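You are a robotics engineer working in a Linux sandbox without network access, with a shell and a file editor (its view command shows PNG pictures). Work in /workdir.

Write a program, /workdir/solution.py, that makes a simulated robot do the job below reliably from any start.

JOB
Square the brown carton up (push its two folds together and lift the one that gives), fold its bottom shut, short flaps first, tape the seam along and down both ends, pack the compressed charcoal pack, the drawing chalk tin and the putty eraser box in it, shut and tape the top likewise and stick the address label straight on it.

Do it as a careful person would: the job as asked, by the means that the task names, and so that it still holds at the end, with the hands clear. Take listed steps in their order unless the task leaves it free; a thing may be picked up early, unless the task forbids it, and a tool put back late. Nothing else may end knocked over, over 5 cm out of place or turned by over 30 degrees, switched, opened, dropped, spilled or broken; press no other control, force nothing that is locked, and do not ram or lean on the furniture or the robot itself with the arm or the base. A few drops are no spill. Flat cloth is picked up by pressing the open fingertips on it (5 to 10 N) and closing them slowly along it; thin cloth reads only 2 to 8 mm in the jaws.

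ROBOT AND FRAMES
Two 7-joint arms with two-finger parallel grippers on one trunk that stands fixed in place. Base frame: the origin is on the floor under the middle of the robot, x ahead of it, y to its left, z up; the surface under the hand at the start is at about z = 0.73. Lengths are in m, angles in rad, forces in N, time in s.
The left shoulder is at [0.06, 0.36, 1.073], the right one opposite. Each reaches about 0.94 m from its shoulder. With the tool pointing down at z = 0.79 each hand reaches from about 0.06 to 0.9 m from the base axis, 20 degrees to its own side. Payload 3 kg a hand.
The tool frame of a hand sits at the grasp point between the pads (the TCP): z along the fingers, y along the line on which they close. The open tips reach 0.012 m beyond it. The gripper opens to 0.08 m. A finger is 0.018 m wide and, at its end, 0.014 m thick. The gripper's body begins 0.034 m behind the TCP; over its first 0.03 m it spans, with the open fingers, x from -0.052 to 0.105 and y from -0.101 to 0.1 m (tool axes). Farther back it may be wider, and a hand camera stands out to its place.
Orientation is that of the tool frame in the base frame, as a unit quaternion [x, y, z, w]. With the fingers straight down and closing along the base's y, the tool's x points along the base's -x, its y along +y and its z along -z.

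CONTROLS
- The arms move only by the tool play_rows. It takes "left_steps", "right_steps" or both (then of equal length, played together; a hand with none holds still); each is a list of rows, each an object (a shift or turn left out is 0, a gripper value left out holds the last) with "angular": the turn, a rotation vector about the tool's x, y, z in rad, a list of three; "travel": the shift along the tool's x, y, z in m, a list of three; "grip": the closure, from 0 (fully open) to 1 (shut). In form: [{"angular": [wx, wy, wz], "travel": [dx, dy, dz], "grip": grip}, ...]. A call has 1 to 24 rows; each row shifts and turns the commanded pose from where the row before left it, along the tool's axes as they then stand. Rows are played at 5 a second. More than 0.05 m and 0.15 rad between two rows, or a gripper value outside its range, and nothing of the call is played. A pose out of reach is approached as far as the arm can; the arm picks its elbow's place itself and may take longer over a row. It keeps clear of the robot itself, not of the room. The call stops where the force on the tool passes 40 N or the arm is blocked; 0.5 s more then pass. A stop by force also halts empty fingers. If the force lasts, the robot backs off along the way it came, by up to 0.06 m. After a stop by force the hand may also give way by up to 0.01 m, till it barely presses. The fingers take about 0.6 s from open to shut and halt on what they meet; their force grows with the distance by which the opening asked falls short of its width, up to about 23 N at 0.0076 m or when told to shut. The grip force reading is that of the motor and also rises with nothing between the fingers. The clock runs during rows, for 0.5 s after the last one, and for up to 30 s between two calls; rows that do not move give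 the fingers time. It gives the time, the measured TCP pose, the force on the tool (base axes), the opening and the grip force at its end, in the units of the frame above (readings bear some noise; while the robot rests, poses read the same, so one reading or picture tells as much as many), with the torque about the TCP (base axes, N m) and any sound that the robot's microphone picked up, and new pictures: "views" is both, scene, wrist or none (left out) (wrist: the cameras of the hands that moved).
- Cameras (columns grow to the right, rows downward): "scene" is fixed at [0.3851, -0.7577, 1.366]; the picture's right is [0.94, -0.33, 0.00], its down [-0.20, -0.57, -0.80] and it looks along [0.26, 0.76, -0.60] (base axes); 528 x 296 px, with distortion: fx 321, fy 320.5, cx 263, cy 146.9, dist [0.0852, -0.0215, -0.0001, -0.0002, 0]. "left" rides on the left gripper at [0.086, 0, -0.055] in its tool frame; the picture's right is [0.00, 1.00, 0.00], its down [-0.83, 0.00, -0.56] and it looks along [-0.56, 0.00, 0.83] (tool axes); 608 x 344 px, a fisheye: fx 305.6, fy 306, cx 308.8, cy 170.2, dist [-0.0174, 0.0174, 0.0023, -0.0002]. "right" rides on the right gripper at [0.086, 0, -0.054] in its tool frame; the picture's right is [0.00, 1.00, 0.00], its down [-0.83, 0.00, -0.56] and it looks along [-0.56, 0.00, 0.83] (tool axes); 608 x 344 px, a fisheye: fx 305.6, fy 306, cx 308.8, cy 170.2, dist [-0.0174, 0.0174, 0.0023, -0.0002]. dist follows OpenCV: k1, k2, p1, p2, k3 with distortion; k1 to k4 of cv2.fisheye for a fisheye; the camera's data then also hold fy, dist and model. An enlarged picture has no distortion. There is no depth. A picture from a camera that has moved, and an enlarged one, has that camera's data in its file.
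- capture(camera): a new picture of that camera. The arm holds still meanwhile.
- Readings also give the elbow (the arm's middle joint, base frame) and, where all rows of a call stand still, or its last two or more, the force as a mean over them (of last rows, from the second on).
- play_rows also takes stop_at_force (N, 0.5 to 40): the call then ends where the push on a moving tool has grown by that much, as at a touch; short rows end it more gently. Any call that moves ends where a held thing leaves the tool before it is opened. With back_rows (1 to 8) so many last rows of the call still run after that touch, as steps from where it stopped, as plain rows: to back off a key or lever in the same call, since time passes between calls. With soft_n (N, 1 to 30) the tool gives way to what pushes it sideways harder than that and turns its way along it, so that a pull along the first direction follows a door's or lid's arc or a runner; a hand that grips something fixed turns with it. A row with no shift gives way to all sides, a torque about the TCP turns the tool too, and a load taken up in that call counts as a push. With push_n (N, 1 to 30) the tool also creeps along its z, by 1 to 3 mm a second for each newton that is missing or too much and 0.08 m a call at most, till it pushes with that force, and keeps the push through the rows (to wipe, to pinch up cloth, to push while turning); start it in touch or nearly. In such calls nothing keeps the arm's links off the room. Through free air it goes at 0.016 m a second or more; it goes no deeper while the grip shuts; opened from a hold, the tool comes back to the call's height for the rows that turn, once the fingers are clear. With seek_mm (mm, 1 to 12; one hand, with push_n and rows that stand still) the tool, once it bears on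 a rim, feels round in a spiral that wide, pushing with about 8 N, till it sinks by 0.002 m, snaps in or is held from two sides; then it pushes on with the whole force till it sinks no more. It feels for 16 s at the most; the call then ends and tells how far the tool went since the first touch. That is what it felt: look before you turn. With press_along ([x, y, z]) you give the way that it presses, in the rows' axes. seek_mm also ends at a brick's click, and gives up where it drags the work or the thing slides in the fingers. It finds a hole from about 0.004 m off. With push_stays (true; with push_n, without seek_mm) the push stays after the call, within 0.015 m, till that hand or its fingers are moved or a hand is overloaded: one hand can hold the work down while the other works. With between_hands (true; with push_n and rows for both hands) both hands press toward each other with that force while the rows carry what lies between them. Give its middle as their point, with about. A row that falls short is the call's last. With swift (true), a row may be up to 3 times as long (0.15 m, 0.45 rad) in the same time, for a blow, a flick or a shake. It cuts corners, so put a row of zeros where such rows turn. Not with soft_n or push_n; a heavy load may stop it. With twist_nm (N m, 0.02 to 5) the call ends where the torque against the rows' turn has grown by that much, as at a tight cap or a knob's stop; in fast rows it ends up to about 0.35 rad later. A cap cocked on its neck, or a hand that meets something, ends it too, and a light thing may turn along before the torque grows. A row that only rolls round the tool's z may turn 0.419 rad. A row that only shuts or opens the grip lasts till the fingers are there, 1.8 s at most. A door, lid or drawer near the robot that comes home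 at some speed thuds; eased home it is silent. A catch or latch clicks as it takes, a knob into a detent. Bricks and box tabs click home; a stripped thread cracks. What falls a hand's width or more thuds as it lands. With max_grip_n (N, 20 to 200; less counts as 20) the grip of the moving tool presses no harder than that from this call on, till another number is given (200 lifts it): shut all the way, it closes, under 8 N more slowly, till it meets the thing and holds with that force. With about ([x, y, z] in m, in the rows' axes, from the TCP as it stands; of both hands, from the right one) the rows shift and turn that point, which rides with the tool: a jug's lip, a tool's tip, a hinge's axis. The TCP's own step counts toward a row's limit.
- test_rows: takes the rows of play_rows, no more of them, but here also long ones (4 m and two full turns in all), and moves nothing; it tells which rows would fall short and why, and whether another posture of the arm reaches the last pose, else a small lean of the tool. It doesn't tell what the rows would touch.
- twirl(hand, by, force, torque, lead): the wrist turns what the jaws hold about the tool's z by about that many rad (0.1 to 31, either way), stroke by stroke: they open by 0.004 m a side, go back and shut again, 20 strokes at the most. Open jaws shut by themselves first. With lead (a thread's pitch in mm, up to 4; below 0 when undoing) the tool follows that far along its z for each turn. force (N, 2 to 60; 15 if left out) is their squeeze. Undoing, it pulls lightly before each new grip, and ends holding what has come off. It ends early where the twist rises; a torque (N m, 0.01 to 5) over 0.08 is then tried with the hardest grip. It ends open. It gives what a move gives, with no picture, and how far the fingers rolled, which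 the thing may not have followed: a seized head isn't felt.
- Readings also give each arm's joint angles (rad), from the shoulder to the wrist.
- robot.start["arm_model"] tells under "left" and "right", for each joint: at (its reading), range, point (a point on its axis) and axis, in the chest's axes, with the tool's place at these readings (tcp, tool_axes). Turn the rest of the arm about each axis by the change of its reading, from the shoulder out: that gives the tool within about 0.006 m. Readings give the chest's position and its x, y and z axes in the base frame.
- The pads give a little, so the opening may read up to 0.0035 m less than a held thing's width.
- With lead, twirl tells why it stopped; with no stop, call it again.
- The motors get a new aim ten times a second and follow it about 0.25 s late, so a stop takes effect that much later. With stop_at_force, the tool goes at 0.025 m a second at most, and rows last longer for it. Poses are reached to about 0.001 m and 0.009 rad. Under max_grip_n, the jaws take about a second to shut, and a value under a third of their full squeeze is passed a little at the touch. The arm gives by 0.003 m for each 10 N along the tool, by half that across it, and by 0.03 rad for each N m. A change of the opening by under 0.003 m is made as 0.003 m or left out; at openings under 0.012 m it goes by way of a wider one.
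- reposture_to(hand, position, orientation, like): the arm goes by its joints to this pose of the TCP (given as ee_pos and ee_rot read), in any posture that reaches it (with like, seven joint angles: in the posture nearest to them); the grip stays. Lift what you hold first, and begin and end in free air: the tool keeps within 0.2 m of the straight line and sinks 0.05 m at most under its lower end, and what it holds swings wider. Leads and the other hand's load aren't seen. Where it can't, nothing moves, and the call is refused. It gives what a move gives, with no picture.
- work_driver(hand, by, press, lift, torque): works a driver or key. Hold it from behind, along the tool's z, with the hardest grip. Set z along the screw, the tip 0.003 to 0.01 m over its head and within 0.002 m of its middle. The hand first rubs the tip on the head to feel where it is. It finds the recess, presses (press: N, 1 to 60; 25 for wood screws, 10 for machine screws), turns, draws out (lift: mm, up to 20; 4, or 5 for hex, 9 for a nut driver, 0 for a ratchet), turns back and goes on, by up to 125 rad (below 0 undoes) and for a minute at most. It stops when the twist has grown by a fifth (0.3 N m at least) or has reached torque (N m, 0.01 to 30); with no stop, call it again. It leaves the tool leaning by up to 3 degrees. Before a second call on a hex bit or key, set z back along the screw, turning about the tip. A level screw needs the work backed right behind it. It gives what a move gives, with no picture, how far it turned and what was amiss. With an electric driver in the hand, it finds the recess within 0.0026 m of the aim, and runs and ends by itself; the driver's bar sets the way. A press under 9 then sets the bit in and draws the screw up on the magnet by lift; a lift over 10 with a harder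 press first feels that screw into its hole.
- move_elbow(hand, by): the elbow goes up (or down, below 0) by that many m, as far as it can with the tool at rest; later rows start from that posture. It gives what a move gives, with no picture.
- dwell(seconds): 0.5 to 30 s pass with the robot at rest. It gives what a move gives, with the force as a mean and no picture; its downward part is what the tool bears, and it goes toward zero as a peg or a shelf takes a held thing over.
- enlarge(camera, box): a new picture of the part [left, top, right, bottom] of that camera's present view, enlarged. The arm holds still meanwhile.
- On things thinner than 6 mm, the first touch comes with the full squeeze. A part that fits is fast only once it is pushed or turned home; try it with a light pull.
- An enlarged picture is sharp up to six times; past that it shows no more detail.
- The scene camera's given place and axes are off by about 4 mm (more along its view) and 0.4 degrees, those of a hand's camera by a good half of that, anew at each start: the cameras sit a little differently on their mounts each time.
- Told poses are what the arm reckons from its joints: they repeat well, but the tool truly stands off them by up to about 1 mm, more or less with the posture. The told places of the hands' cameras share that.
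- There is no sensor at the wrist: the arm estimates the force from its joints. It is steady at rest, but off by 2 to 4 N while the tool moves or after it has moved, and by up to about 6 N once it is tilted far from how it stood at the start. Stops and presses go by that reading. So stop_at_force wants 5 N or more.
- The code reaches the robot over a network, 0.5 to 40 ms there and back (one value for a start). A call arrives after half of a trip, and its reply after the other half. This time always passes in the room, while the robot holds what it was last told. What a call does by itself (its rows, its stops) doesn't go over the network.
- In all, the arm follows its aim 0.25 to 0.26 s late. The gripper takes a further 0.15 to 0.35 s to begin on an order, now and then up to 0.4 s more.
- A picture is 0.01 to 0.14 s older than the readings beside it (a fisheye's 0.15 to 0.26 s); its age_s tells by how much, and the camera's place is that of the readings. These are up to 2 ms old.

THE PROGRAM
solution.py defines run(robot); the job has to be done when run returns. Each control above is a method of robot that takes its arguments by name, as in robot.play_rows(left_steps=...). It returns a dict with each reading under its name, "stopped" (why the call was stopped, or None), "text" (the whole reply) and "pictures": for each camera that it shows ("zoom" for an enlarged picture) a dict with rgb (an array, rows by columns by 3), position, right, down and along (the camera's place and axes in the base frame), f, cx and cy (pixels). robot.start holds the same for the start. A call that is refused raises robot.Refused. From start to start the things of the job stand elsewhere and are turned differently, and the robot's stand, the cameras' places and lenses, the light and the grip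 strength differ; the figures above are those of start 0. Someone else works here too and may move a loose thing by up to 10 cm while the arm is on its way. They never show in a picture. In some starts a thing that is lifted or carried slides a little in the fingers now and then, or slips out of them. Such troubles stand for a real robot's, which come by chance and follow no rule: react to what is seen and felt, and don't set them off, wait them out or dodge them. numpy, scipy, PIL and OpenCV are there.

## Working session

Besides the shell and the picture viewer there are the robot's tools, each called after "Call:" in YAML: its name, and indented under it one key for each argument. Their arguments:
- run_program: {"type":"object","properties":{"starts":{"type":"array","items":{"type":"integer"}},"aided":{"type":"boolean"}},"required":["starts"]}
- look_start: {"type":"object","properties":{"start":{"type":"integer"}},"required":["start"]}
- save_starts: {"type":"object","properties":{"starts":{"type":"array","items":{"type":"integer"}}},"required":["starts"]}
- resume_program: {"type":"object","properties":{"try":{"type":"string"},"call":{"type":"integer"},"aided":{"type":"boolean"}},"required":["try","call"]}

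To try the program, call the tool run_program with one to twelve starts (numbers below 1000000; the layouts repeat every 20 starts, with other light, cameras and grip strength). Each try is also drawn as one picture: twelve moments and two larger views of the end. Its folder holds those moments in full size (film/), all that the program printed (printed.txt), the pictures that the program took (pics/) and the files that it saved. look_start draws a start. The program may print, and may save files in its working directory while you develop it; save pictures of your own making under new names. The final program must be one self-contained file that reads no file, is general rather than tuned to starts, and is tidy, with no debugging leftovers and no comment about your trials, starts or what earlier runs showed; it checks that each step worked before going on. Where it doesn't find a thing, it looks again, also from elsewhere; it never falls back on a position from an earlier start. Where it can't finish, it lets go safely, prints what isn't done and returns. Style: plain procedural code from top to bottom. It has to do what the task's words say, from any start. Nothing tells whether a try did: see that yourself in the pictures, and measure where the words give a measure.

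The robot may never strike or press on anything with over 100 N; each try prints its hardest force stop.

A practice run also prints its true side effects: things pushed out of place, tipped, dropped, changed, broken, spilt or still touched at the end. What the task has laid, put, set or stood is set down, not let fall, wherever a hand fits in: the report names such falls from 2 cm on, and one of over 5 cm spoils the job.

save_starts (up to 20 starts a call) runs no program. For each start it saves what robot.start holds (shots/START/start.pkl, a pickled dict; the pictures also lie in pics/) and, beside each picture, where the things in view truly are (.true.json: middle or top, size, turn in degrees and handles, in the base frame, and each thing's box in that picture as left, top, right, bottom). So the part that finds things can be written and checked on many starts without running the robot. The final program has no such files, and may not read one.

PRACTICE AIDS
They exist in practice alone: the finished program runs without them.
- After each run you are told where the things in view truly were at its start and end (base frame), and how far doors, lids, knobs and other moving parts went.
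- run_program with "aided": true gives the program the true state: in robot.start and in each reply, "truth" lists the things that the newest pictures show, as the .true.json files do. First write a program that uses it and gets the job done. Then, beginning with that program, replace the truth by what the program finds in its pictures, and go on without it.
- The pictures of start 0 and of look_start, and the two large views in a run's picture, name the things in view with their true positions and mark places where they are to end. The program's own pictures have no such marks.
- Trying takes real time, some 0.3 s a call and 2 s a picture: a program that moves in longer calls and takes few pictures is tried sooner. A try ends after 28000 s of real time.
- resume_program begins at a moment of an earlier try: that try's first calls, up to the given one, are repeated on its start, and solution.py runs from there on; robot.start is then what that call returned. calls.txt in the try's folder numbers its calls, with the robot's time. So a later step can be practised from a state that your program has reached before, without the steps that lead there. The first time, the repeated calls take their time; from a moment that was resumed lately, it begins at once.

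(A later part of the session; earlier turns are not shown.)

```bash
cd /workdir && sed -n 1,450p src/e_steps.py
```

```text
# ---------------------------------------------------------------- making room

def survey():
    """Finds the flat carton and the free part of the table, and learns how the hands' cameras sit."""
    travel({LEFT: shift(0.38, -0.08, 1.12) @ DOWN, RIGHT: shift(0.38, -0.55, 1.12) @ DOWN})
    overview = pictures(HANDS)
    flat = search(overview, "brown", flat_shape, (0.62, -0.2, -90), 0.25, range(-90, 90, 10), 0.02)
    flat, match = fit(overview, "brown", flat_shape, flat, (0.03, 0.03, 10))
    STATE["carton"] = flat
    flat = find_flat()
    views = overview + STATE["views"] + look_at((*flat[:2], TABLE), HANDS, 105, 0.45, 46)
    numbers, match = fit(views, "brown", flat_shape, flat, (0.03, 0.03, 10), mounts=True)
    expect(match > LIKELY, "the pictures of the flat carton do not agree")
    STATE["mount"] = {hand: mount_error(error) for hand, error in zip(HANDS, numbers[3:].reshape(2, 6))}
    plan_places(overview, numbers[:3])


def find_flat():
    """The flat carton, turned so that x leads past the slot in its upper layer to the fold that lifts."""
    _, (x, y, yaw) = find_carton(0, (flat_shape, (), ()))
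    slot = np.array([[(along, side * across, 0.01) for along in np.arange(-0.038, -0.022, 0.001)]
                     for across in np.arange(0.06, 0.115, 0.005) for side in (-1, 1)])
    depth = []
    for end in (0, 180):
        light = np.concatenate([sample(view, "light", apply(placed(x, y, TABLE, yaw + end), slot)) for view in STATE["views"]])
        depth.append(np.nanmean(np.ptp(light, axis=1)))
    if depth[1] > depth[0]:
        STATE["carton"], _ = fit(STATE["views"], "brown", flat_shape, (x, y, wrap(yaw + 180)), (0.03, 0.03, 10))
    return STATE["carton"]


def plan_places(overview, flat):
    """Sets the places for each part of the work by the table's edges and the things on its left."""
    xs, ys = np.arange(0.3, 0.9, 0.005), np.arange(-1.1, 0.3, 0.005)
    grid = np.stack(np.meshgrid(xs, ys, TABLE, indexing="ij"), axis=-1)[:, :, 0]
    left, right = (sample(view, "green", grid) for view in overview)
    patch = np.ones((5, 5), np.uint8)
    green = cv2.morphologyEx((np.fmax(left, right) > 0.5).astype(np.uint8), cv2.MORPH_OPEN, patch)
    expect(green.sum() > 2000, "the table is not seen")
    front = np.percentile(xs[green.argmax(axis=0)][green.any(axis=0)], 20)
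    near = (xs > front + 0.02) & (xs < max(0.74, front + 0.25))
    right_edge = np.median(ys[green[near].argmax(axis=1)])

    on_flat = (np.abs(apply(np.linalg.inv(placed(flat[0], flat[1], 0, flat[2])), grid)[..., :2])
               < (FLAT_HALF + 0.008, ON_FLAPS + 0.008)).all(axis=-1)
    taken = cv2.morphologyEx(((left < 0.5) & ~on_flat & (ys > flat[1])).astype(np.uint8), cv2.MORPH_OPEN, patch)
    limit = min(ys[taken[near].any(axis=0)], default=ys[-1])

    front, limit = front + globals().get("STRESS", (0, 0))[0], limit + globals().get("STRESS", (0, 0))[1]  # dbg
    STATE["place"] = {"flat": (max(0.62, front + 0.155), min(limit, 0.1) - 0.138 - FLAT_HALF, -90),
                      "folding": (max(0.59, front + 0.09), min(-0.16, limit - 0.155), ASKEW),
                      "taping": (max(0.62, front + 0.125), min(-0.17, limit - 0.215), 0),
                      "packing": (max(0.56, front + 0.08), min(-0.17, limit - 0.22), 0),
                      "turned": (max(0.56, front + 0.145), min(-0.22, limit - 0.29), 0),
                      "aside": (front + 0.225, max(right_edge + 0.113, min(-0.665, limit - 0.735)), 0)}
    STATE["tape gun"] = search(overview[1:], "red", gun_shape, (front + 0.2, -0.5, 0), 0.25, range(-180, 180, 15), 0.01)
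    STATE["address label"] = (front + 0.28, limit + 0.12, 0)
    STATE.update({name: (front + 0.12, limit + 0.11, 90) for name in GOODS})


def gun_grasp(x, y, yaw):
    return gun_frame(x, y, yaw) @ GUN_GRIP


def skimming(pose):
    """The pose at the height where the held tape gun just clears the table, so that it cannot droop far."""
    return raised(pose, TABLE + 0.006 - apply(pose @ np.linalg.inv(GUN_GRIP), GUN_WHOLE)[..., 2].min())


def handle_widths():
    """How wide the held tape gun's handle looks near its butt and near the jaws."""
    bands = np.array_split(colour_map(pictures([RIGHT])[0], "red") > 0.5, 5)
    return np.array([bands[0].sum(), bands[3].sum()]) + 1


def allow_for_droop(seated):
    butt, neck = seated / handle_widths()      # their distances from the camera, as shares of what they were
    print("DROOP", round(butt, 2), round(neck, 2), round(29 * (1 - butt), 1))  # dbg
    expect(0.73 < butt < 1.1 and neck < 1.15, "the tape gun has slid in the jaws", Slip)
    STATE["gun grip"] = shift(*HANDLE) @ turn(Y, 29 * (butt - 1)) @ DOWN


def take_gun():
    found = hover_over(RIGHT, "tape gun", "red", gun_shape, lambda *gun: raised(gun_grasp(*gun), 0.17), 0.056)
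    STATE["place"].setdefault("gun's own", found)
    grasp = gun_grasp(*found)
    move(RIGHT, raised(grasp, 0.055))
    expect(not move(RIGHT, grasp, touch=12), "the hand met something over the tape gun's handle")
    expect(seize(RIGHT, "tape gun", 0.017, 0.027), "the tape gun's handle is not in the jaws")


def lay_gun(place, from_height=0.025):
    grasp = gun_grasp(*STATE["place"][place])
    travel({RIGHT: raised(grasp, from_height)}, 0)
    move(RIGHT, raised(grasp, -0.001), touch=10)
    release(RIGHT, 0.056)
    STATE["tape gun"] = STATE["place"][place]
    move(RIGHT, raised(grasp, 0.17))


def move_gun(place):
    rest(LEFT)
    take_gun()
    move(RIGHT, raised(aim(RIGHT), 0.025), speed=0.08)
    lay_gun(place)


def lay_out_flat():
    """Slides the flat carton under two fingertips to where both its folds can be reached."""
    goal = STATE["place"]["flat"]
    for _ in range(6):
        x, y, yaw = find_flat()
        swing = np.clip(wrap(goal[2] - yaw), -90, 90)
        if np.hypot(x - goal[0], y - goal[1]) < 0.015 and abs(swing) < 6:
            return

        def press(x, y, heading):
            return fingertip((x, y, TABLE + 0.0065), turn(Z, heading))

        start, inner = press(x, y, -swing / 2), min(x, goal[0])
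        travel({LEFT: REST[LEFT], RIGHT: raised(start, 0.03)}, gap=JAWS)
        move(RIGHT, start, speed=0.03)
        radius = 0.0004 * abs(swing)      # card that is kept sliding turns more easily
        circle = [press(inner + radius * (cos(360 * share) - 1), goal[1] + radius * sin(360 * share), swing * (share - 0.5))
                  for share in np.linspace(0, 1, 9)]
        move(RIGHT, *circle, press(*goal[:2], swing / 2), speed=0.08, spin=25)
        move(RIGHT, raised(aim(RIGHT), 0.03), speed=0.08)
        STATE["carton"] = (*goal[:2], yaw + swing)
    raise Trouble("the flat carton does not slide into place")


# ---------------------------------------------------------------- making up the carton

def squeeze_force(frame):
    return (force(RIGHT) - force(LEFT)) @ frame[:3, 0] / 2


def break_folds_open(near, lean):
    """Pushes the two folds together and lifts the far one. Tells whether it gave."""
    def flat_pose(hand, squeeze, lift=0.0):
        if hand == LEFT:
            return near @ near_fold_stop(2, squeeze)
        point = (2 * FLAT_HALF - squeeze, 0, CARD + 2 * HALF_WIDTH * sin(2) + lift)
        return near @ fingertip(point, turn(Y, lean) @ turn(Z, 90), 0, -FOLD_GAP / 2)

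    def rising_pose(hand, corner, squeeze):
        return near @ fold_hold(hand, corner, squeeze, lean=lean)

    travel({hand: raised(flat_pose(hand, -0.011), 0.025) for hand in HANDS}, gap=FOLD_GAP)
    expect(not both(flat_pose, [(-0.011,)], touch=12), "a hand met something beside the flat carton")
    idle = squeeze_force(near)
    both(flat_pose, [(0.003,), (0.003, 0.018)], speed=0.025)
    for squeeze in np.arange(0.005, 0.022, 0.002):
        both(flat_pose, [(squeeze, 0.018)], speed=0.025)
        if squeeze_force(near) - idle > 22:
            break
    both(rising_pose, [(14, squeeze), (20, squeeze / 2), (26, 0.001)], speed=0.05)
    if squeeze_force(near) - idle < 10:
        return True
    both(flat_pose, [(0.005, 0.03), (0.003,), (-0.011,)], speed=0.05)
    return False


def take_by_folds():
    """Gets the opening carton between the hands. Gives the frame of its near fold, and the angle between its walls."""
    if STATE["opened"]:
        _, (x, y, yaw, corner) = find_carton(0.05, *[(lying_shape, (corner,), (20,)) for corner in (35, 85, 60, 5)])
        if corner > 12:
            near = placed(x, y, TABLE, yaw) @ shift(-HALF_LENGTH)
            travel({hand: raised(near @ fold_hold(hand, corner, -0.008), 0.03) for hand in HANDS}, gap=FOLD_GAP)
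            both(lambda hand, squeeze: near @ fold_hold(hand, corner, squeeze), [(-0.008,), (0,)], speed=0.04)
            return near, min(corner, 85)
    lay_out_flat()
    x, y, yaw = STATE["carton"]
    near = placed(x, y, TABLE, yaw) @ shift(-FLAT_HALF)
    STATE["opened"] = True
    expect(any(break_folds_open(near, lean) for lean in (25, 20, 30)), "neither fold of the flat carton gives")
    return near, 26


def square_up():
    """Opens the flat carton into a tube, and bends it past square so that it springs back to square."""
    near, first = take_by_folds()

    def pose(hand, corner, press=0.0):
        slid = near @ shift(0.0008 * max(0, min(corner, 90) - max(40, first)))
        return slid @ fold_hold(hand, corner, press=press)

    both(pose, [(corner,) for corner in (33, 40, 50, 55, 60, 70, 80, 90) if corner > first], speed=0.075)
    move(RIGHT, pose(RIGHT, 90, 0.003), speed=0.015)
    way_out = ((0.012, 0.005), (0.02, 0.04), (0.06, 0.1), (0.2, 0.25))
    move(LEFT, *[shift(*up * Z - back * near[:3, 0]) @ aim(LEFT) for back, up in way_out])
    move(RIGHT, *[pose(RIGHT, corner, 0.003) for corner in range(95, 136, 5)], speed=0.05)
    call("dwell", seconds=8)
    move(RIGHT, *[pose(RIGHT, corner, 0.0025) for corner in range(130, 89, -5)], speed=0.05)
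    move(RIGHT, pose(RIGHT, 90, -0.008), speed=0.01)
    STATE["carton"] = (*apply(near, (HALF_LENGTH + 0.055, 0, 0))[:2], yaw_of(near))
    _, (*_, corner) = find_carton(0.08, (lying_shape, (90,), (20,)))
    expect(abs(corner - 90) < 12, "the carton does not stay square")


def stand_up():
    """Takes the lying tube by its upper flap and stands it on end, its bottom flaps up."""
    shape, (x, y, yaw, corner, *_) = find_carton(0.08, (lying_shape, (90,), (20,)), box_form(STATE["flaps"]))
    if shape is not lying_shape:
        return
    goal = STATE["place"]["folding"]
    start = lying_frame(x, y, yaw, corner) @ shift(HALF_WIDTH * cos(corner)) @ flap_pinch(1, 0)
    end = placed(goal[0], goal[1], TABLE + ON_FLAPS, ASKEW) @ flap_pinch(1, 0)
    rest(RIGHT)
    travel({LEFT: start @ shift(0.08, 0, -0.05)}, gap=0.056)      # comes down clear of the right shoulder
    move(LEFT, start @ shift(z=-0.05), start, speed=0.1)
    pinch_flap(LEFT)

    between = np.array([min(goal[0], 0.58), goal[1] + 0.03])
    path = []
    for pitch, share, room in ((15, 0, 0.003), (30, 0, 0.008), (45, 0, 0.01), (60, 0, 0.01),
                               (75, 0.1, 0.012), (90, 0.4, 0.015), (90, 1, 0.015)):
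        height = TABLE + room + ON_FLAPS * sin(pitch) + (HALF_WIDTH + CARD) * cos(pitch)
        pose = placed(0, 0, height, yaw + share * (ASKEW - yaw)) @ turn(X, 90 - pitch) @ flap_pinch(1, 0)
        pose[:2, 3] = start[:2, 3] + (between - start[:2, 3]) * pitch / 90 + (end[:2, 3] - between) * share
        path.append(pose)
    move(LEFT, *path, speed=0.1, spin=28)
    move(LEFT, end, speed=0.025)
    release_flap(LEFT)
    STATE["carton"] = goal
    find_box()


def pinch_flap(hand):
    expect(seize(hand, "carton", 0.0015, 0.006), "the flap is not in the jaws")


def release_flap(hand):
    release(hand, 0.04)
    move(hand, aim(hand) @ shift(z=-0.05))


def box_frame(x, y, yaw):
    return placed(x, y, TABLE + (ON_BOTTOM if STATE["upright"] else ON_FLAPS), yaw)


def box_form(flaps):
    return upright_shape if STATE["upright"] else standing_shape, (90, *flaps), (4, 10, 10, 10, 10)


def find_box():
    """The frame of the carton as it stands. Notes how far its upper flaps are folded in."""
    others = [(long, long, short, short) for long, short in FLAP_RESTS]
    _, numbers = find_carton(0.07 if STATE["upright"] else 0.14, *map(box_form, [STATE["flaps"], *others]))
    STATE["flaps"] = tuple(numbers[4:])
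    return box_frame(*numbers[:3])


def carton_is_at(place, distance, angle):
    x, y, yaw = np.subtract(STATE["carton"], STATE["place"][place])
    return np.hypot(x, y) < distance and abs(yaw) < angle


def carry(place):
    """Takes the standing carton by its right flap to a place."""
    find_box()
    if carton_is_at(place, 0.012, 5):
        return
    start, goal = np.array(STATE["carton"]), np.array(STATE["place"][place])
    grasp = flap_pinch(-1, -STATE["flaps"][1])
    lift = 0 if STATE["packed"] else 0.004
    travel({LEFT: REST[LEFT], RIGHT: box_frame(*start) @ grasp @ shift(z=-0.05)}, gap=0.048)
    move(RIGHT, box_frame(*start) @ grasp, speed=0.1)
    pinch_flap(RIGHT)
    move(RIGHT, *[raised(box_frame(*spot), lift) @ grasp for spot in np.linspace(start, goal, 5)],
         box_frame(*goal) @ grasp, speed=0.075, spin=23)
    release_flap(RIGHT)
    STATE["carton"] = goal
    find_box()
    expect(carton_is_at(place, 0.03, 12), "the carton did not follow the hand")


def fold_short_flaps():
    """Both hands bend the short flaps well past level, so that they spring back to level."""
    carry("folding")
    box = box_frame(*STATE["carton"])

    def pose(hand, angle):
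        return box @ short_flap_push(hand, angle)

    travel({hand: raised(pose(hand, -25), 0.05) for hand in HANDS}, TABLE + 0.33, JAWS)
    both(pose, [(angle,) for angle in (-25, *range(0, 111, 10))], speed=0.05)
    for gap in (JAWS, 0.066, 0.052, 0.041, 0.034, 0.028, 0.0235):      # a flap that is flung past its hold sets less
        play({hand: [box @ short_flap_pinch(hand)] for hand in HANDS}, speed=0.05, gap=gap)
    call("dwell", seconds=8)
    for gap in (0.04, 0.06, JAWS):
        play({hand: [aim(hand)] for hand in HANDS}, gap=gap)
    both(pose, [(angle,) for angle in range(110, 59, -10)], speed=0.1)
    STATE["flaps"] = (*STATE["flaps"][:2], 88, 88)
    find_box()
    expect(min(STATE["flaps"][2:]) > 70, "a short flap does not stay down")


def fold_long_flaps():
    carry("taping")
    box = box_frame(*STATE["carton"])
    first = min(STATE["flaps"][:2]) - 22

    def pose(hand, angle):
        return box @ long_flap_push(hand, angle, np.interp(angle, (0, 90), (0.06, 0.05)))

    travel({hand: box @ long_flap_push(hand, first, 0.11) for hand in HANDS}, gap=0.072)
    both(pose, [(angle,) for angle in np.linspace(first, 93, 11)], speed=0.05)
    call("dwell", seconds=8)
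    both(pose, [(angle,) for angle in (75, 60, 45, 30)], speed=0.1)
    STATE["flaps"] = (53, 53, 88, 88)
    find_box()
    expect(min(STATE["flaps"][:2]) > 40, "a long flap does not stay down")


def slide_carton(*goals):
    """Draws the carton along under two fingertips on its shut flaps."""
    path = [box_frame(*spot) @ seam_hold(-0.007, 0) for spot in (STATE["carton"], *goals)]
    travel({LEFT: REST[LEFT], RIGHT: raised(path[0], 0.067)}, gap=0.064)
    move(RIGHT, *path, raised(path[-1], 0.067), speed=0.04, spin=15)
    STATE["carton"] = goals[-1]
    find_box()


def clearing():
    return np.add(STATE["place"]["aside"][:2], (0, 0.08))


def slide_gun(x, y, yaw):
    """Slides the lying tape gun under two fingertips to the free part of the table."""
    def press(x, y, height=-0.004):
        return fingertip((x, y, TABLE + 2 * ROLL_HEIGHT + height), turn(Y, -lean_to_reach(x, y)), FINGER_HALF)

    travel({RIGHT: press(x, y, 0.03)}, gap=0.05)
    move(RIGHT, press(x, y), speed=0.02)
    move(RIGHT, press(min(x, 0.8), clearing()[1]), press(*clearing()), press(*clearing(), 0.04), speed=0.08, spin=25)
    STATE["tape gun"] = (*clearing(), yaw)


def stands(tilt):
    return abs(sin(tilt)) > 0.7


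def pinch_gun(x, y, yaw, tilt):
    """Lifts a fallen tape gun by its handle, or by its roll if it stands on that. Gives the hand's pose on the gun."""
    frame = gun_frame(x, y, yaw, tilt)
    on_handle = apply(frame, HANDLE - 0.03 * X * (cos(tilt) < 0))
    point = frame[:3, 3] + (ROLL_RADIUS - TIP) * Z if stands(tilt) else on_handle
    upright = placed(*point, yaw if abs(yaw) < 110 else yaw + 180) @ DOWN
    grasp = shift(*point) @ turn(Y, -lean_to_reach(*point[:2])) @ shift(*-point) @ upright
    travel({RIGHT: grasp @ shift(z=-0.06)}, gap=JAWS)
    expect(not move(RIGHT, grasp, touch=12), "the hand met something over the fallen tape gun")
    expect(seize(RIGHT, "tape gun", 0.015, 0.07), "the fallen tape gun is not in the jaws")
    move(RIGHT, raised(grasp, 0.03), speed=0.1)
    return np.linalg.inv(frame) @ (upright if stands(tilt) else grasp)


def set_gun_down(end, height, spot):
    travel({RIGHT: raised(end, 0.02)}, height)
    move(RIGHT, end, touch=10)
    release(RIGHT, JAWS)
    STATE["tape gun"] = spot
    move(RIGHT, aim(RIGHT) @ shift(z=-0.07), speed=0.04)


def turn_gun_over(x, y, yaw, tilt, pitch):
    """Turns a fallen tape gun from its wrong side up on to its roll, or from its roll down on to its right side."""
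    hold = pinch_gun(x, y, yaw, tilt)
    tip = 52 if stands(tilt) else 80
    yaw = -30 if abs(yaw) < 110 else -80
    end = gun_frame(*clearing(), yaw, tilt + tip) @ hold
    end = raised(end, max(0, TABLE + 0.105 * sin(tip) - 0.034 * cos(tip) - end[2, 3]))
    move(RIGHT, within_reach(RIGHT, shift(y=clearing()[1] - y) @ aim(RIGHT)), speed=0.1)
    set_gun_down(end, TABLE + 0.13, (*clearing(), yaw + pitch))


def lift_gun(x, y, yaw, tilt, spot, height):
    """Takes a fallen tape gun to a spot at that height over the table, with the same side up."""
    hold = pinch_gun(x, y, yaw, tilt)
    move(RIGHT, within_reach(RIGHT, raised(aim(RIGHT), TABLE + height - aim(RIGHT)[2, 3])), speed=0.1)
    set_gun_down(gun_frame(*spot, tilt) @ hold, TABLE + height, spot)


def ready_gun():
    """Leaves the carton at its place for taping, and well to its right the tape gun, on its side and handle first."""
    left, front, right = (np.add(STATE["place"]["packing"], (0, aside, 0)) for aside in (0.1, 0, -0.25))
    for _ in range(12):
        rest(LEFT)
        x, y, yaw, tilt, pitch = find_gun()
        handle = apply(gun_frame(x, y, yaw, tilt, pitch), HANDLE)
        room_from = max(y, handle[1]) + 0.125 + HALF_WIDTH      # a carton left of this leaves room for the hand
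        behind = x > front[0] + HALF_LENGTH + 0.03 and y + 0.125 + HALF_WIDTH > left[1] + 0.015
        awkward = not stands(tilt) and (abs(yaw) > 75 or lean_to_reach(*handle[:2]) > 0
                                        or room_from > STATE["place"]["taping"][1] - 0.025)
        if behind and STATE["carton"][1] > right[1] + 0.03:
            slide_carton(front, right)
        elif behind:
            lift_gun(x, y, yaw, tilt, (*STATE["place"]["aside"][:2], 0 if abs(yaw) < 110 else 180), 0.37)
        elif STATE["carton"][1] < np.clip(room_from, front[1] - 0.1, left[1] - 0.03):
            slide_carton(left)
        elif awkward and np.linalg.norm(clearing() - (x, y)) > 0.05:
            slide_gun(x, y, yaw)
        elif awkward:
            lift_gun(x, y, yaw, tilt, (*clearing(), 0 if abs(yaw) < 110 else 80 * np.sign(yaw)), 0.07)
        elif cos(tilt) < 0.7:
            turn_gun_over(x, y, yaw, tilt, pitch)
        elif not carton_is_at("taping", 0.025, 12):
            slide_carton(STATE["place"]["taping"])
        else:
            return
    raise Trouble("the tape gun cannot be set right")


def looks_taped(views, box, points, least):
    """Tells whether some points on the carton's middle line look by that much more like tape than the card beside them."""
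    gains = []
    for view in views:
        middle, left, right = sample(view, "tape", apply(box, [np.add(points, (0, aside, 0)) for aside in (0, 0.05, -0.05)]))
        gains.append(middle - (left + right) / 2)
    print("GAINS", np.round(np.fmax.reduce(gains), 2)[::2])  # dbg
    return np.mean(np.fmax.reduce(gains) > least) > 0.85


def gun_pose(along, height, lean, aside=0.0):
    return box_frame(*STATE["carton"]) @ shift(y=-aside) @ roller_at(along, height, lean) @ STATE["gun grip"]


def roll(*spots, **options):
    move(RIGHT, *[gun_pose(*spot) for spot in spots], **options)
    expect(reading(RIGHT, "opening") < 0.0255, "the tape gun has twisted in the jaws")


def press_on_wall(end, height, lean):
    """Brings the roller against an end wall till it presses, or as hard as the jaws can. Tells where it is aimed then."""
    idle = reading(RIGHT, "moment")[1]
    lever = (roller_at(0, 0, lean) @ shift(*HANDLE))[2, 3] - LID
    for along in end * np.arange(0.118, 0.111, -0.002):
        roll(*[(along, height, lean)] * 2, speed=0.03)
        print("PRESS", round(along, 3), round(end * (idle - reading(RIGHT, "moment")[1]) / lever, 1), reading(RIGHT, "opening"), reading(RIGHT, "grasp_force"))  # dbg
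        if end * (idle - reading(RIGHT, "moment")[1]) / lever > 5:
            break
    return along


def press_on_lid(along):
    """Lowers the roller till it presses. That tells where along its handle the gun is held."""
    idle = force(RIGHT)[2]
    for height in np.arange(0.012, -0.003, -0.0015):
        roll(*[(along, height, 0)] * 2)
```

```bash
cd /workdir && sed -n 451,890p src/e_steps.py
```

```text
        if force(RIGHT)[2] - idle > 6:
            STATE["gun grip"] = shift(0.009 - height) @ STATE["gun grip"]
            return
    raise Trouble("the roller does not meet the carton")


def cut_tape(along, height):
    """Tilts the gun back till its blade parts the tape."""
    STATE["heard"] = ""
    for lean in (46, 41, 37, 33, 29):
        roll((along - 0.005, height, lean), spin=15)
        if "snap" in STATE["heard"]:
            break
    roll((-0.14, height, lean), (-0.17, -0.03, 30), (-0.17, 0.02, 30, 0.2), speed=0.1)


def run_gun(gun_place):
    """The left hand holds the flaps down while the right one runs the gun up the far wall, along and down the near one."""
    box = box_frame(*STATE["carton"])
    beside = gun_grasp(box[0, 3] + 0.065, box[1, 3] - 0.27, 0)
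    low = -TOP_TAPE_END if STATE["upright"] else -BOTTOM_TAPE_END
    travel({LEFT: box @ seam_hold(0.06)}, gap=0.064)
    move(LEFT, box @ seam_hold(-0.007), speed=0.05)
    take_gun()
    STATE["gun grip"], seated = GUN_GRIP, handle_widths()
    upright = gun_pose(0.09, -0.03, 11, 0.22)
    move(RIGHT, skimming(aim(RIGHT)), skimming(beside))
    move(RIGHT, *[skimming(blend(beside, upright, share)) for share in (0.1, 0.2, 0.3, 0.4, 0.5)], upright, speed=0.1)
    roll((0.145, -0.03, 11, 0.15), (0.145, -0.03, 11), *[(0.135, low, 11)] * 2)
    allow_for_droop(seated)
    roll((0.135, low, 11))
    STATE["heard"] = ""
    wall = press_on_wall(1, low, 11)
    wall -= 0.007 * (wall < 0.115)      # weak jaws press hardest while they keep yielding
    roll((wall, 0.003, 11), (wall, 0.015, 8), (0.103, 0.015, 0), (0.103, 0.015, 0), speed=0.04, spin=20)
    expect("rip" in STATE["heard"], "the tape did not take on the carton's far end")
    press_on_lid(0.103)
    roll((0.06, 0.009, 0), speed=0.04)

    move(LEFT, box @ seam_hold(0.007), speed=0.02)
    move(LEFT, box @ shift(-0.02) @ seam_hold(0.06), box @ side_hold(0.06), box @ side_hold(0.02))
    move(LEFT, box @ side_hold(-0.009), speed=0.03)
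    roll((0, 0.009, 0), (-0.06, 0.007, 25), (-0.106, 0.004, 62), (-0.121, 0.004, 62), (-0.128, -0.001, 68),
         *[(-0.129, -0.009, 74)] * 2, speed=0.05, spin=23)
    wall = press_on_wall(-1, -0.009, 74)
    roll((wall, low, 74), speed=0.04)
    cut_tape(wall, low)
    STATE["flaps"] = (90, 90, 90, 90)
    move(RIGHT, raised(beside, 0.15), raised(beside, 0.025), speed=0.12)
    lay_gun(gun_place)
    move(LEFT, box @ side_hold(0.015), speed=0.05)
    move(LEFT, box @ side_hold(0.11))


def seam_is_taped():
    box = find_box()
    seam = [(along, 0, LID) for along in np.arange(-0.1, 0.101, 0.01)]
    near, far = ([(end * (HALF_LENGTH + CARD), 0, LID - down) for down in np.arange(0.012, 0.036, 0.003)] for end in (-1, 1))
    return (min(STATE["flaps"][:2]) > 68 and all(looks_taped(STATE["views"], box, part, 0.15) for part in (seam, near))
            and looks_taped(look_at(apply(box, far[-1]), [RIGHT], 120 + yaw_of(box), 0.25, 35, -30), box, far, 0.1))


def tape_seam(gun_place):
    if seam_is_taped():
        return
    ready_gun()
    run_gun(gun_place)
    expect(seam_is_taped(), "the tape does not cover the seam and both ends")


def put_gun(place):
    """Makes sure that the tape gun lies at a place."""
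    for _ in range(3):
        distance, angle = apart(gun_frame(*find_gun()), gun_frame(*STATE["place"][place]))
        if distance < 0.02 and angle < 12:
            return
        ready_gun()
        move_gun(place)
    raise Trouble("the tape gun does not come to lie in its place")


def turn_over():
    """Both hands squeeze the long walls between their fingertips and roll the carton onto its taped bottom."""
    start = np.array(STATE["carton"])
    goal = np.array([*STATE["place"]["turned"][:2], start[2]])
    high = 0.112
    low = ON_FLAPS + LID - high

    def pose(hand, height, gap, roll, lean):
        x, y, yaw = start + (goal - start) * roll / 180
        return placed(x, y, TABLE + height, yaw) @ wall_press(hand, gap, roll, lean)

    travel({hand: pose(hand, 0.26, 0.05, 0, 45) for hand in HANDS}, gap=0.068)
    both(pose, [(high + 0.075, 0.015, 0, 15), (high, 0.01, 0, 12)])
    both(pose, [(high, -0.005, 0, 12)], speed=0.03)
    both(pose, [(0.13, -0.005, 0, 12), (0.18, -0.005, 0, 0)], speed=0.075, spin=23)
    both(pose, [(0.18, -0.005, roll, 0) for roll in range(15, 181, 15)], spin=28)
    both(pose, [(0.14, -0.005, 180, -12), (low + 0.01, -0.005, 180, -12)], speed=0.1, spin=23)
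    both(pose, [(low - 0.001, -0.005, 180, -12), (low, 0.01, 180, -12)], speed=0.02)
    both(pose, [(low + 0.02, 0.04, 180, -22), (0.25, 0.08, 180, -22)])
    STATE.update(carton=goal, flaps=(0, 0, 0, 0), upright=True)
    find_box()


def spread_long_flaps():
    """Bends the long flaps outward, so that a hand fits between them."""
    carry("packing")
    box = box_frame(*STATE["carton"])

    def pose(hand, outward, reach=0.06):
        return box @ long_flap_spread(hand, outward, reach)

    travel({hand: raised(pose(hand, -18), 0.05) for hand in HANDS}, gap=0.072)
    both(pose, [(-18, 0.066)], speed=0.1)
    both(pose, [(outward,) for outward in (0, 15, 30, 45, 60, 75, 85)], speed=0.075)
    call("dwell", seconds=6)
    both(pose, [(outward,) for outward in (70, 55, 40, 25)], speed=0.1)
    STATE["flaps"] = (-49, -49, 0, 0)
    find_box()
    expect(max(STATE["flaps"][:2]) < -35, "a long flap does not stay open")


# ---------------------------------------------------------------- packing and labelling

def find_label():
    find_small(LEFT, "address label", "white", sheet_shape(*LABEL_SIZE, LABEL_TOP))


def goods_frame(name):
    x, y, yaw = STATE[name]
    return placed(x, y, STATE["foot"].get(name, LABEL_TOP), wrap(yaw - 45, 180) + 45)


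def stack_top():
    return TABLE + CARD + sum(GOODS[name][1][2] for name in STATE["packed"])


def find_dropped(name):
    """Finds out from two sides whether a thing has come to lie on the board, on the table or in the carton."""
    views = []
    for heading, distance, reach in ((0, 0.38, 0.2), (60, 0.38, 0.2), (-30, 0.45, 0.3), (90, 0.45, 0.3)):
        views = views[-1:] + look_at((*STATE[name][:2], TABLE + 0.03), [LEFT], heading, distance, 64)
        if len(views) > 1:
            fits = {foot: spot(views, GOODS[name][0], goods_shape(name, foot), STATE[name], (0.03, 0.03, 20),
                               reach, range(-90, 90, 15), 0.01) for foot in (BOARD, TABLE, stack_top())}
            foot = max(fits, key=lambda foot: fits[foot][1])
            if fits[foot][1] > LIKELY:
                STATE[name], STATE["foot"][name] = fits[foot][0], foot
                return
    raise Trouble(f"the {name} is not to be seen")


def way_clear(name, neighbours, margin):
    """The shortest shift of a thing, along its own axes, that leaves room for the fingers beside it."""
    length, width, _ = GOODS[name][1]
    fingers = [(x, width / 2 + 0.024) for x in (-0.012, 0.012)]
    edges = [(x, width / 2 - margin) for x in np.linspace(-length / 2, length / 2, 5)]
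    needed = np.array([(x, side * y, 0) for x, y in fingers + edges for side in (-1, 1)])
    shifts = sorted(((x / 400, y / 400, 0) for x in range(-24, 25) for y in range(-20, 21)), key=np.linalg.norm)
    for step in shifts:
        points = apply(goods_frame(name), needed + step)
        if not any((np.abs(apply(np.linalg.inv(frame), points)[:, :2]) < half + margin).all(axis=1).any()
                   for frame, half in neighbours):
            return step
    raise Trouble(f"there is no room to take the {name}")


def neighbours_of(name, views):
    """The frames and half sizes of what stands round a thing. The label counts as larger: it is up where the fingers widen."""
    neighbours = [(goods_frame("address label"), np.divide(LABEL_SIZE, 2) + 0.013)]
    for other, (colour, size) in GOODS.items():
        if other != name and other not in STATE["packed"]:
            numbers, match = spot(views, colour, goods_shape(other, BOARD), STATE[other], (0.03, 0.03, 20),
                                  0.13, range(-90, 90, 15), 0.01)
            if match > LIKELY:
                STATE[other] = numbers
                neighbours.append((goods_frame(other), np.divide(size[:2], 2)))
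    STATE.setdefault("board", np.mean([STATE[other][0] for other in GOODS]))
    return neighbours


def lettering(view, frame, name, margins=(0, 0)):
    """The print on top of a thing that is taken to be at a frame, less what stays the same along its length."""
    *size, height = GOODS[name][1]
    halves = np.add(np.multiply(size, 1000).round() - 8, margins)      # in steps of half a millimetre
    grid = np.meshgrid(*(0.0005 * np.arange(-half, half) for half in halves), height)
    light = sample(view, "light", apply(frame, np.stack(grid, axis=-1)[:, :, 0]))
    fine, coarse = (cv2.sepFilter2D(light, -1, np.ones(span) / span, np.ones(5) / 5) for span in (3, 21))
    return np.nan_to_num(fine - coarse)


def is_centred(name, grasp):
    """Tells whether a thing's middle is between the jaws, by matching its print with the last look from above.

    Each mismatch lowers the bar, since a poor camera never gives a good match.
    """
    before = lettering(STATE["views"][0], goods_frame(name), name)
    around = lettering(pictures([LEFT])[0], tool(LEFT) @ np.linalg.inv(grasp) @ goods_frame(name), name, (14, 10))
    likeness = max(np.sum(before * now) / (np.linalg.norm(before[now != 0]) * np.linalg.norm(now[before != 0]) + 1e-9)
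                   for row in np.lib.stride_tricks.sliding_window_view(around, before.shape) for now in row)
    print("LIKE", name, round(likeness, 2))  # dbg
    centred = likeness > 0.35 - 0.05 * STATE["mismatches"][name]
    STATE["mismatches"][name] += not centred
    return centred


def inward(name):
    """The way along x from the board's rim to its middle, for a thing that lies on it."""
    return np.sign(STATE["board"] - STATE[name][0]) * (STATE["foot"][name] == BOARD)


def take_goods(name, hold):
    """Picks a thing up and tells where. If a neighbour is too close to it, first slides it clear under the fingertips."""
    colour, (_, width, height) = GOODS[name]
    foot = STATE["foot"][name]

    def grasp_of(x, y, yaw):
        bank = turn(Y, 4 * inward(name))      # lifts the outer finger over the rim
        return shift(x, y, foot + 0.012) @ bank @ placed(0, 0, -0.012, wrap(yaw - 45, 180) + 45) @ hold

    def on_top(step, clearance):
        return goods_frame(name) @ fingertip(np.add(step, (0, 0, height + clearance)), shift())

    for _ in range(4):
        neighbours = neighbours_of(name, find_small(LEFT, name, colour, goods_shape(name, foot)))
        grasp = grasp_of(*hover_over(LEFT, name, colour, goods_shape(name, foot),
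                                     lambda *item: raised(grasp_of(*item), 0.12), width + 0.016))
        if any(way_clear(name, neighbours, 0)):
            step = way_clear(name, neighbours, 0.003)
            move(LEFT, on_top(0 * Z, 0.025), gap=0.016)
            move(LEFT, on_top(0 * Z, 0.004), speed=0.04)
            move(LEFT, on_top(0 * Z, -0.0015), speed=0.007)
            move(LEFT, on_top(step, -0.0015), on_top(step, 0.01), speed=0.015)
            continue
        move(LEFT, raised(grasp, 0.025))
        move(LEFT, grasp, touch=10)
        if tool(LEFT)[2, 3] < grasp[2, 3] + 0.004 and is_centred(name, grasp) and seize(LEFT, name, width - 0.005, width + 0.005):
            move(LEFT, shift(0.006 * inward(name), 0, 0.03) @ grasp, speed=0.075)
            return grasp
        set_jaws(LEFT, width + 0.016)
    raise Trouble(f"the {name} does not come into the jaws")


def pack(name):
    """Sets a thing on the stack in the carton's middle, where the short flaps swing past it."""
    colour, (_, width, height) = GOODS[name]
    depth, lean = HOLDS[name]
    hold = fingertip((0, 0, height - depth), turn(Y, lean))
    find_box()
    if name not in STATE["foot"]:
        find_dropped(name)
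    rest(RIGHT)
    if not STATE["packed"]:
        find_label()
    grasp = take_goods(name, hold)

    x, y, yaw = STATE["carton"]
    inside = placed(x, y, stack_top(), yaw + 90) @ shift(0.003)
    travel({LEFT: raised(inside @ hold, TABLE + 0.2 - stack_top())}, TABLE + 0.22)
    if not is_centred(name, grasp):
        back = shift(0.006 * inward(name)) @ grasp
        travel({LEFT: raised(back, 0.04)}, TABLE + 0.22)
        move(LEFT, back, touch=8)
        release(LEFT, width + 0.016)
        raise Slip(f"the {name} has slid in the jaws")
    move(LEFT, raised(inside @ hold, 0.08))
    move(LEFT, raised(inside @ hold, 0.02), speed=0.05)
    move(LEFT, raised(inside @ hold, -0.0005), touch=8)
    release(LEFT, width + 0.016)
    STATE[name] = (x, y, yaw + 90)
    del STATE["foot"][name]
    move(LEFT, raised(inside @ hold, 0.08), speed=0.075)
    travel({LEFT: raised(inside @ hold, 0.17)}, 0, JAWS)
    _, match = fit(pictures([LEFT]), colour, goods_shape(name, stack_top()), STATE[name], (0.03, 0.03, 20))
    expect(match > 0.3, f"the {name} is not seen in the carton")
    STATE["packed"].append(name)


def take_label():
    """Takes the label by the tab that overhangs its feeder. The lower pad lifts the tab along its arc, since it sticks."""
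    name, shape, pitch, gap = "address label", sheet_shape(*LABEL_SIZE, LABEL_TOP), 48, 0.03

    def grasp_of(x, y, yaw):
        return label_hold(placed(x, y, LABEL_TOP + 0.001, wrap(yaw, 180)) @ shift(-LABEL_TAB / 2), pitch)

    def hover_of(*label):
        return raised(grasp_of(*label) @ shift(z=-0.07), 0.06)

    clear_hands()
    find_label()
    grasp = grasp_of(*hover_over(LEFT, name, "white", shape, hover_of, JAWS))
    back = -turn(Z, wrap(STATE[name][2], 180))[:3, 0]
    arc = [grasp @ shift(0, gap / 2 - LABEL_TAB * sin(angle), LABEL_TAB * (1 - cos(angle))) for angle in (pitch, 36, 24)]
    move(LEFT, shift(*0.035 * back) @ arc[0], gap=gap)
    move(LEFT, *arc, speed=0.02)
    move(LEFT, grasp, gap=0.012)
    expect(set_jaws(LEFT, 0) < 0.003, "the jaws met something at the label")
    move(LEFT, shift(*0.01 * back + 0.03 * Z) @ grasp, speed=0.04)
    move(LEFT, *[shift(*0.04 * back + 0.12 * Z) @ grasp] * 2, speed=0.1)
    _, match = fit(pictures([LEFT]), "white", shape, STATE[name], (0.03, 0.03, 20))
    expect(match < LIKELY, "the label has stayed on its feeder")


def label_place():
    return box_frame(*STATE["carton"]) @ shift(0, HALF_WIDTH / 2, LID)


def check_label():
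    find_box()
    top = label_place()
    shape = sheet_shape(*LABEL_SIZE, top[2, 3])
    (_, _, yaw), match = spot(STATE["views"], "white", shape, (*top[:2, 3], yaw_of(top)), (0.03, 0.03, 20))
    expect(match > LIKELY and abs(wrap(yaw - yaw_of(top), 180)) < 8, "the label is not straight on the carton")


def lay_label():
    """Lays the label on the left flap. The right hand holds it there while the left one draws its pad off the glue."""
    top = label_place()

    def lay(slope, pitch):
        return label_hold(top @ shift(0.05 - 2 * LABEL_TAB * cos(slope), 0, 2 * LABEL_TAB * sin(slope) - 0.002), pitch)

    def pin(height, aside=0.0):
        return top @ shift(y=-aside) @ label_pin(height)

    travel({RIGHT: pin(0.06, 0.12)}, gap=JAWS)
    travel({LEFT: raised(lay(50, 42), 0.015)}, TABLE + 0.24, 0)
    move(LEFT, lay(50, 42), lay(35, 48), lay(20, 53), lay(10, 55), lay(0, 55), speed=0.04, spin=14)
    move(RIGHT, pin(0.015), speed=0.1)
    move(RIGHT, pin(-0.0055), touch=12)
    set_jaws(LEFT, 0.016)
    move(LEFT, shift(*top[:3, :3] @ (-0.036, 0, 0.006)) @ aim(LEFT), speed=0.02)
    move(LEFT, shift(*top[:3, :3] @ (-0.02, 0, 0.08)) @ aim(LEFT))
    move(RIGHT, pin(0.02), pin(0.06, 0.12), speed=0.1)
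    check_label()


def press_label():
    def press(along, height):
        return label_place() @ fingertip((along, 0, height), turn(X, -10))

    travel({LEFT: press(LABEL_TAB, 0.02), RIGHT: REST[RIGHT]}, gap=0)
    for along in (LABEL_TAB, 0, -LABEL_TAB):
        move(LEFT, press(along, 0.015))
        move(LEFT, press(along, -0.005), touch=15)
        call("dwell", seconds=1)
        move(LEFT, press(along, 0.015), speed=0.04)
    check_label()


# ---------------------------------------------------------------- the job

def park_gun():
    """Takes a held tape gun up and clear of the carton, and lays it aside."""
    if STATE["held"][RIGHT] == "tape gun":
        above = raised(aim(RIGHT), 0.08)
        clear = shift(y=min(0, STATE["carton"][1] - 0.22 - above[1, 3])) @ above
        move(RIGHT, within_reach(RIGHT, above), within_reach(RIGHT, clear), speed=0.08)
        lay_gun("aside", 0.17)


def let_go():
    """Sets down whatever a hand holds, and backs the hands off."""
    if reading(LEFT, "elbow")[1] > 0.41:
        call("move_elbow", hand=LEFT, by=0.08)
    for hand in HANDS:
        name = STATE["held"][hand]
        if name:
            move(hand, raised(aim(hand), -0.3), touch=6)
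            STATE["foot"].pop(name, None)
            STATE[name] = (*tool(hand)[:2, 3], STATE[name][2])
            release(hand, JAWS)
    lifted = {hand: within_reach(hand, raised(tool(hand), 0.01)) for hand in HANDS}
    play({hand: [pose, within_reach(hand, pose @ shift(z=-0.03))] for hand, pose in lifted.items()}, speed=0.08)


JOB = (("find the carton", survey),
       ("put the tape gun aside", lambda: move_gun("aside")),
       ("square the carton up", square_up),
       ("stand the carton on end", stand_up),
       ("fold the bottom's short flaps", fold_short_flaps),
       ("fold the bottom's long flaps", fold_long_flaps),
       ("tape the bottom", lambda: tape_seam("aside")),
       ("lay the tape gun aside", lambda: put_gun("aside")),
       ("turn the carton over", turn_over),
       ("open the top", spread_long_flaps),
       *((f"pack the {name}", lambda name=name: pack(name)) for name in GOODS),
       ("fold the top's short flaps", fold_short_flaps),
       ("fold the top's long flaps", fold_long_flaps),
       ("tape the top", lambda: tape_seam("gun's own")),
       ("take the label", take_label),
       ("lay the label on the carton", lay_label),
       ("press the label on", press_label),
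       ("put the tape gun back", lambda: put_gun("gun's own")),
       ("take the hands clear", clear_hands))


def begin(robot):
    STATE.update(robot=robot, readings=dict(robot.start), heard="", packed=[], green={}, held=dict.fromkeys(HANDS),
                 width={}, foot=dict.fromkeys(GOODS, BOARD), opened=False, upright=False, flaps=(0, 0, 0, 0),
                 mismatches=dict.fromkeys(GOODS, 0), mount={hand: np.eye(4) for hand in HANDS})
    STATE["aim"] = {hand: tool(hand) for hand in HANDS}
    STATE["arm model"] = robot.start["arm_model"]


def trouble_in(step):
    try:
        step()
    except (Trouble, STATE["robot"].Refused, ValueError, IndexError) as trouble:
        print("Trouble:", trouble)
        return trouble
    return None


def attempt(step):
    """Tries a step till it works. Slips come by chance, so they count for less than other troubles."""
    patience = 12
    while patience > 0:
        trouble = trouble_in(step)
        if trouble is None:
            return True
        patience -= 1 if isinstance(trouble, Slip) else 3
        for remedy in (park_gun, let_go, clear_hands):
            for _ in range(3):
                if not trouble_in(remedy):
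                    break
    return False


def run(robot):
    begin(robot)
    for index, (_, step) in enumerate(JOB):
        if not attempt(step):
            print("Not done:", "; ".join(name for name, _ in JOB[index:]))
            return
    print("The carton is packed, taped and labelled.")
```

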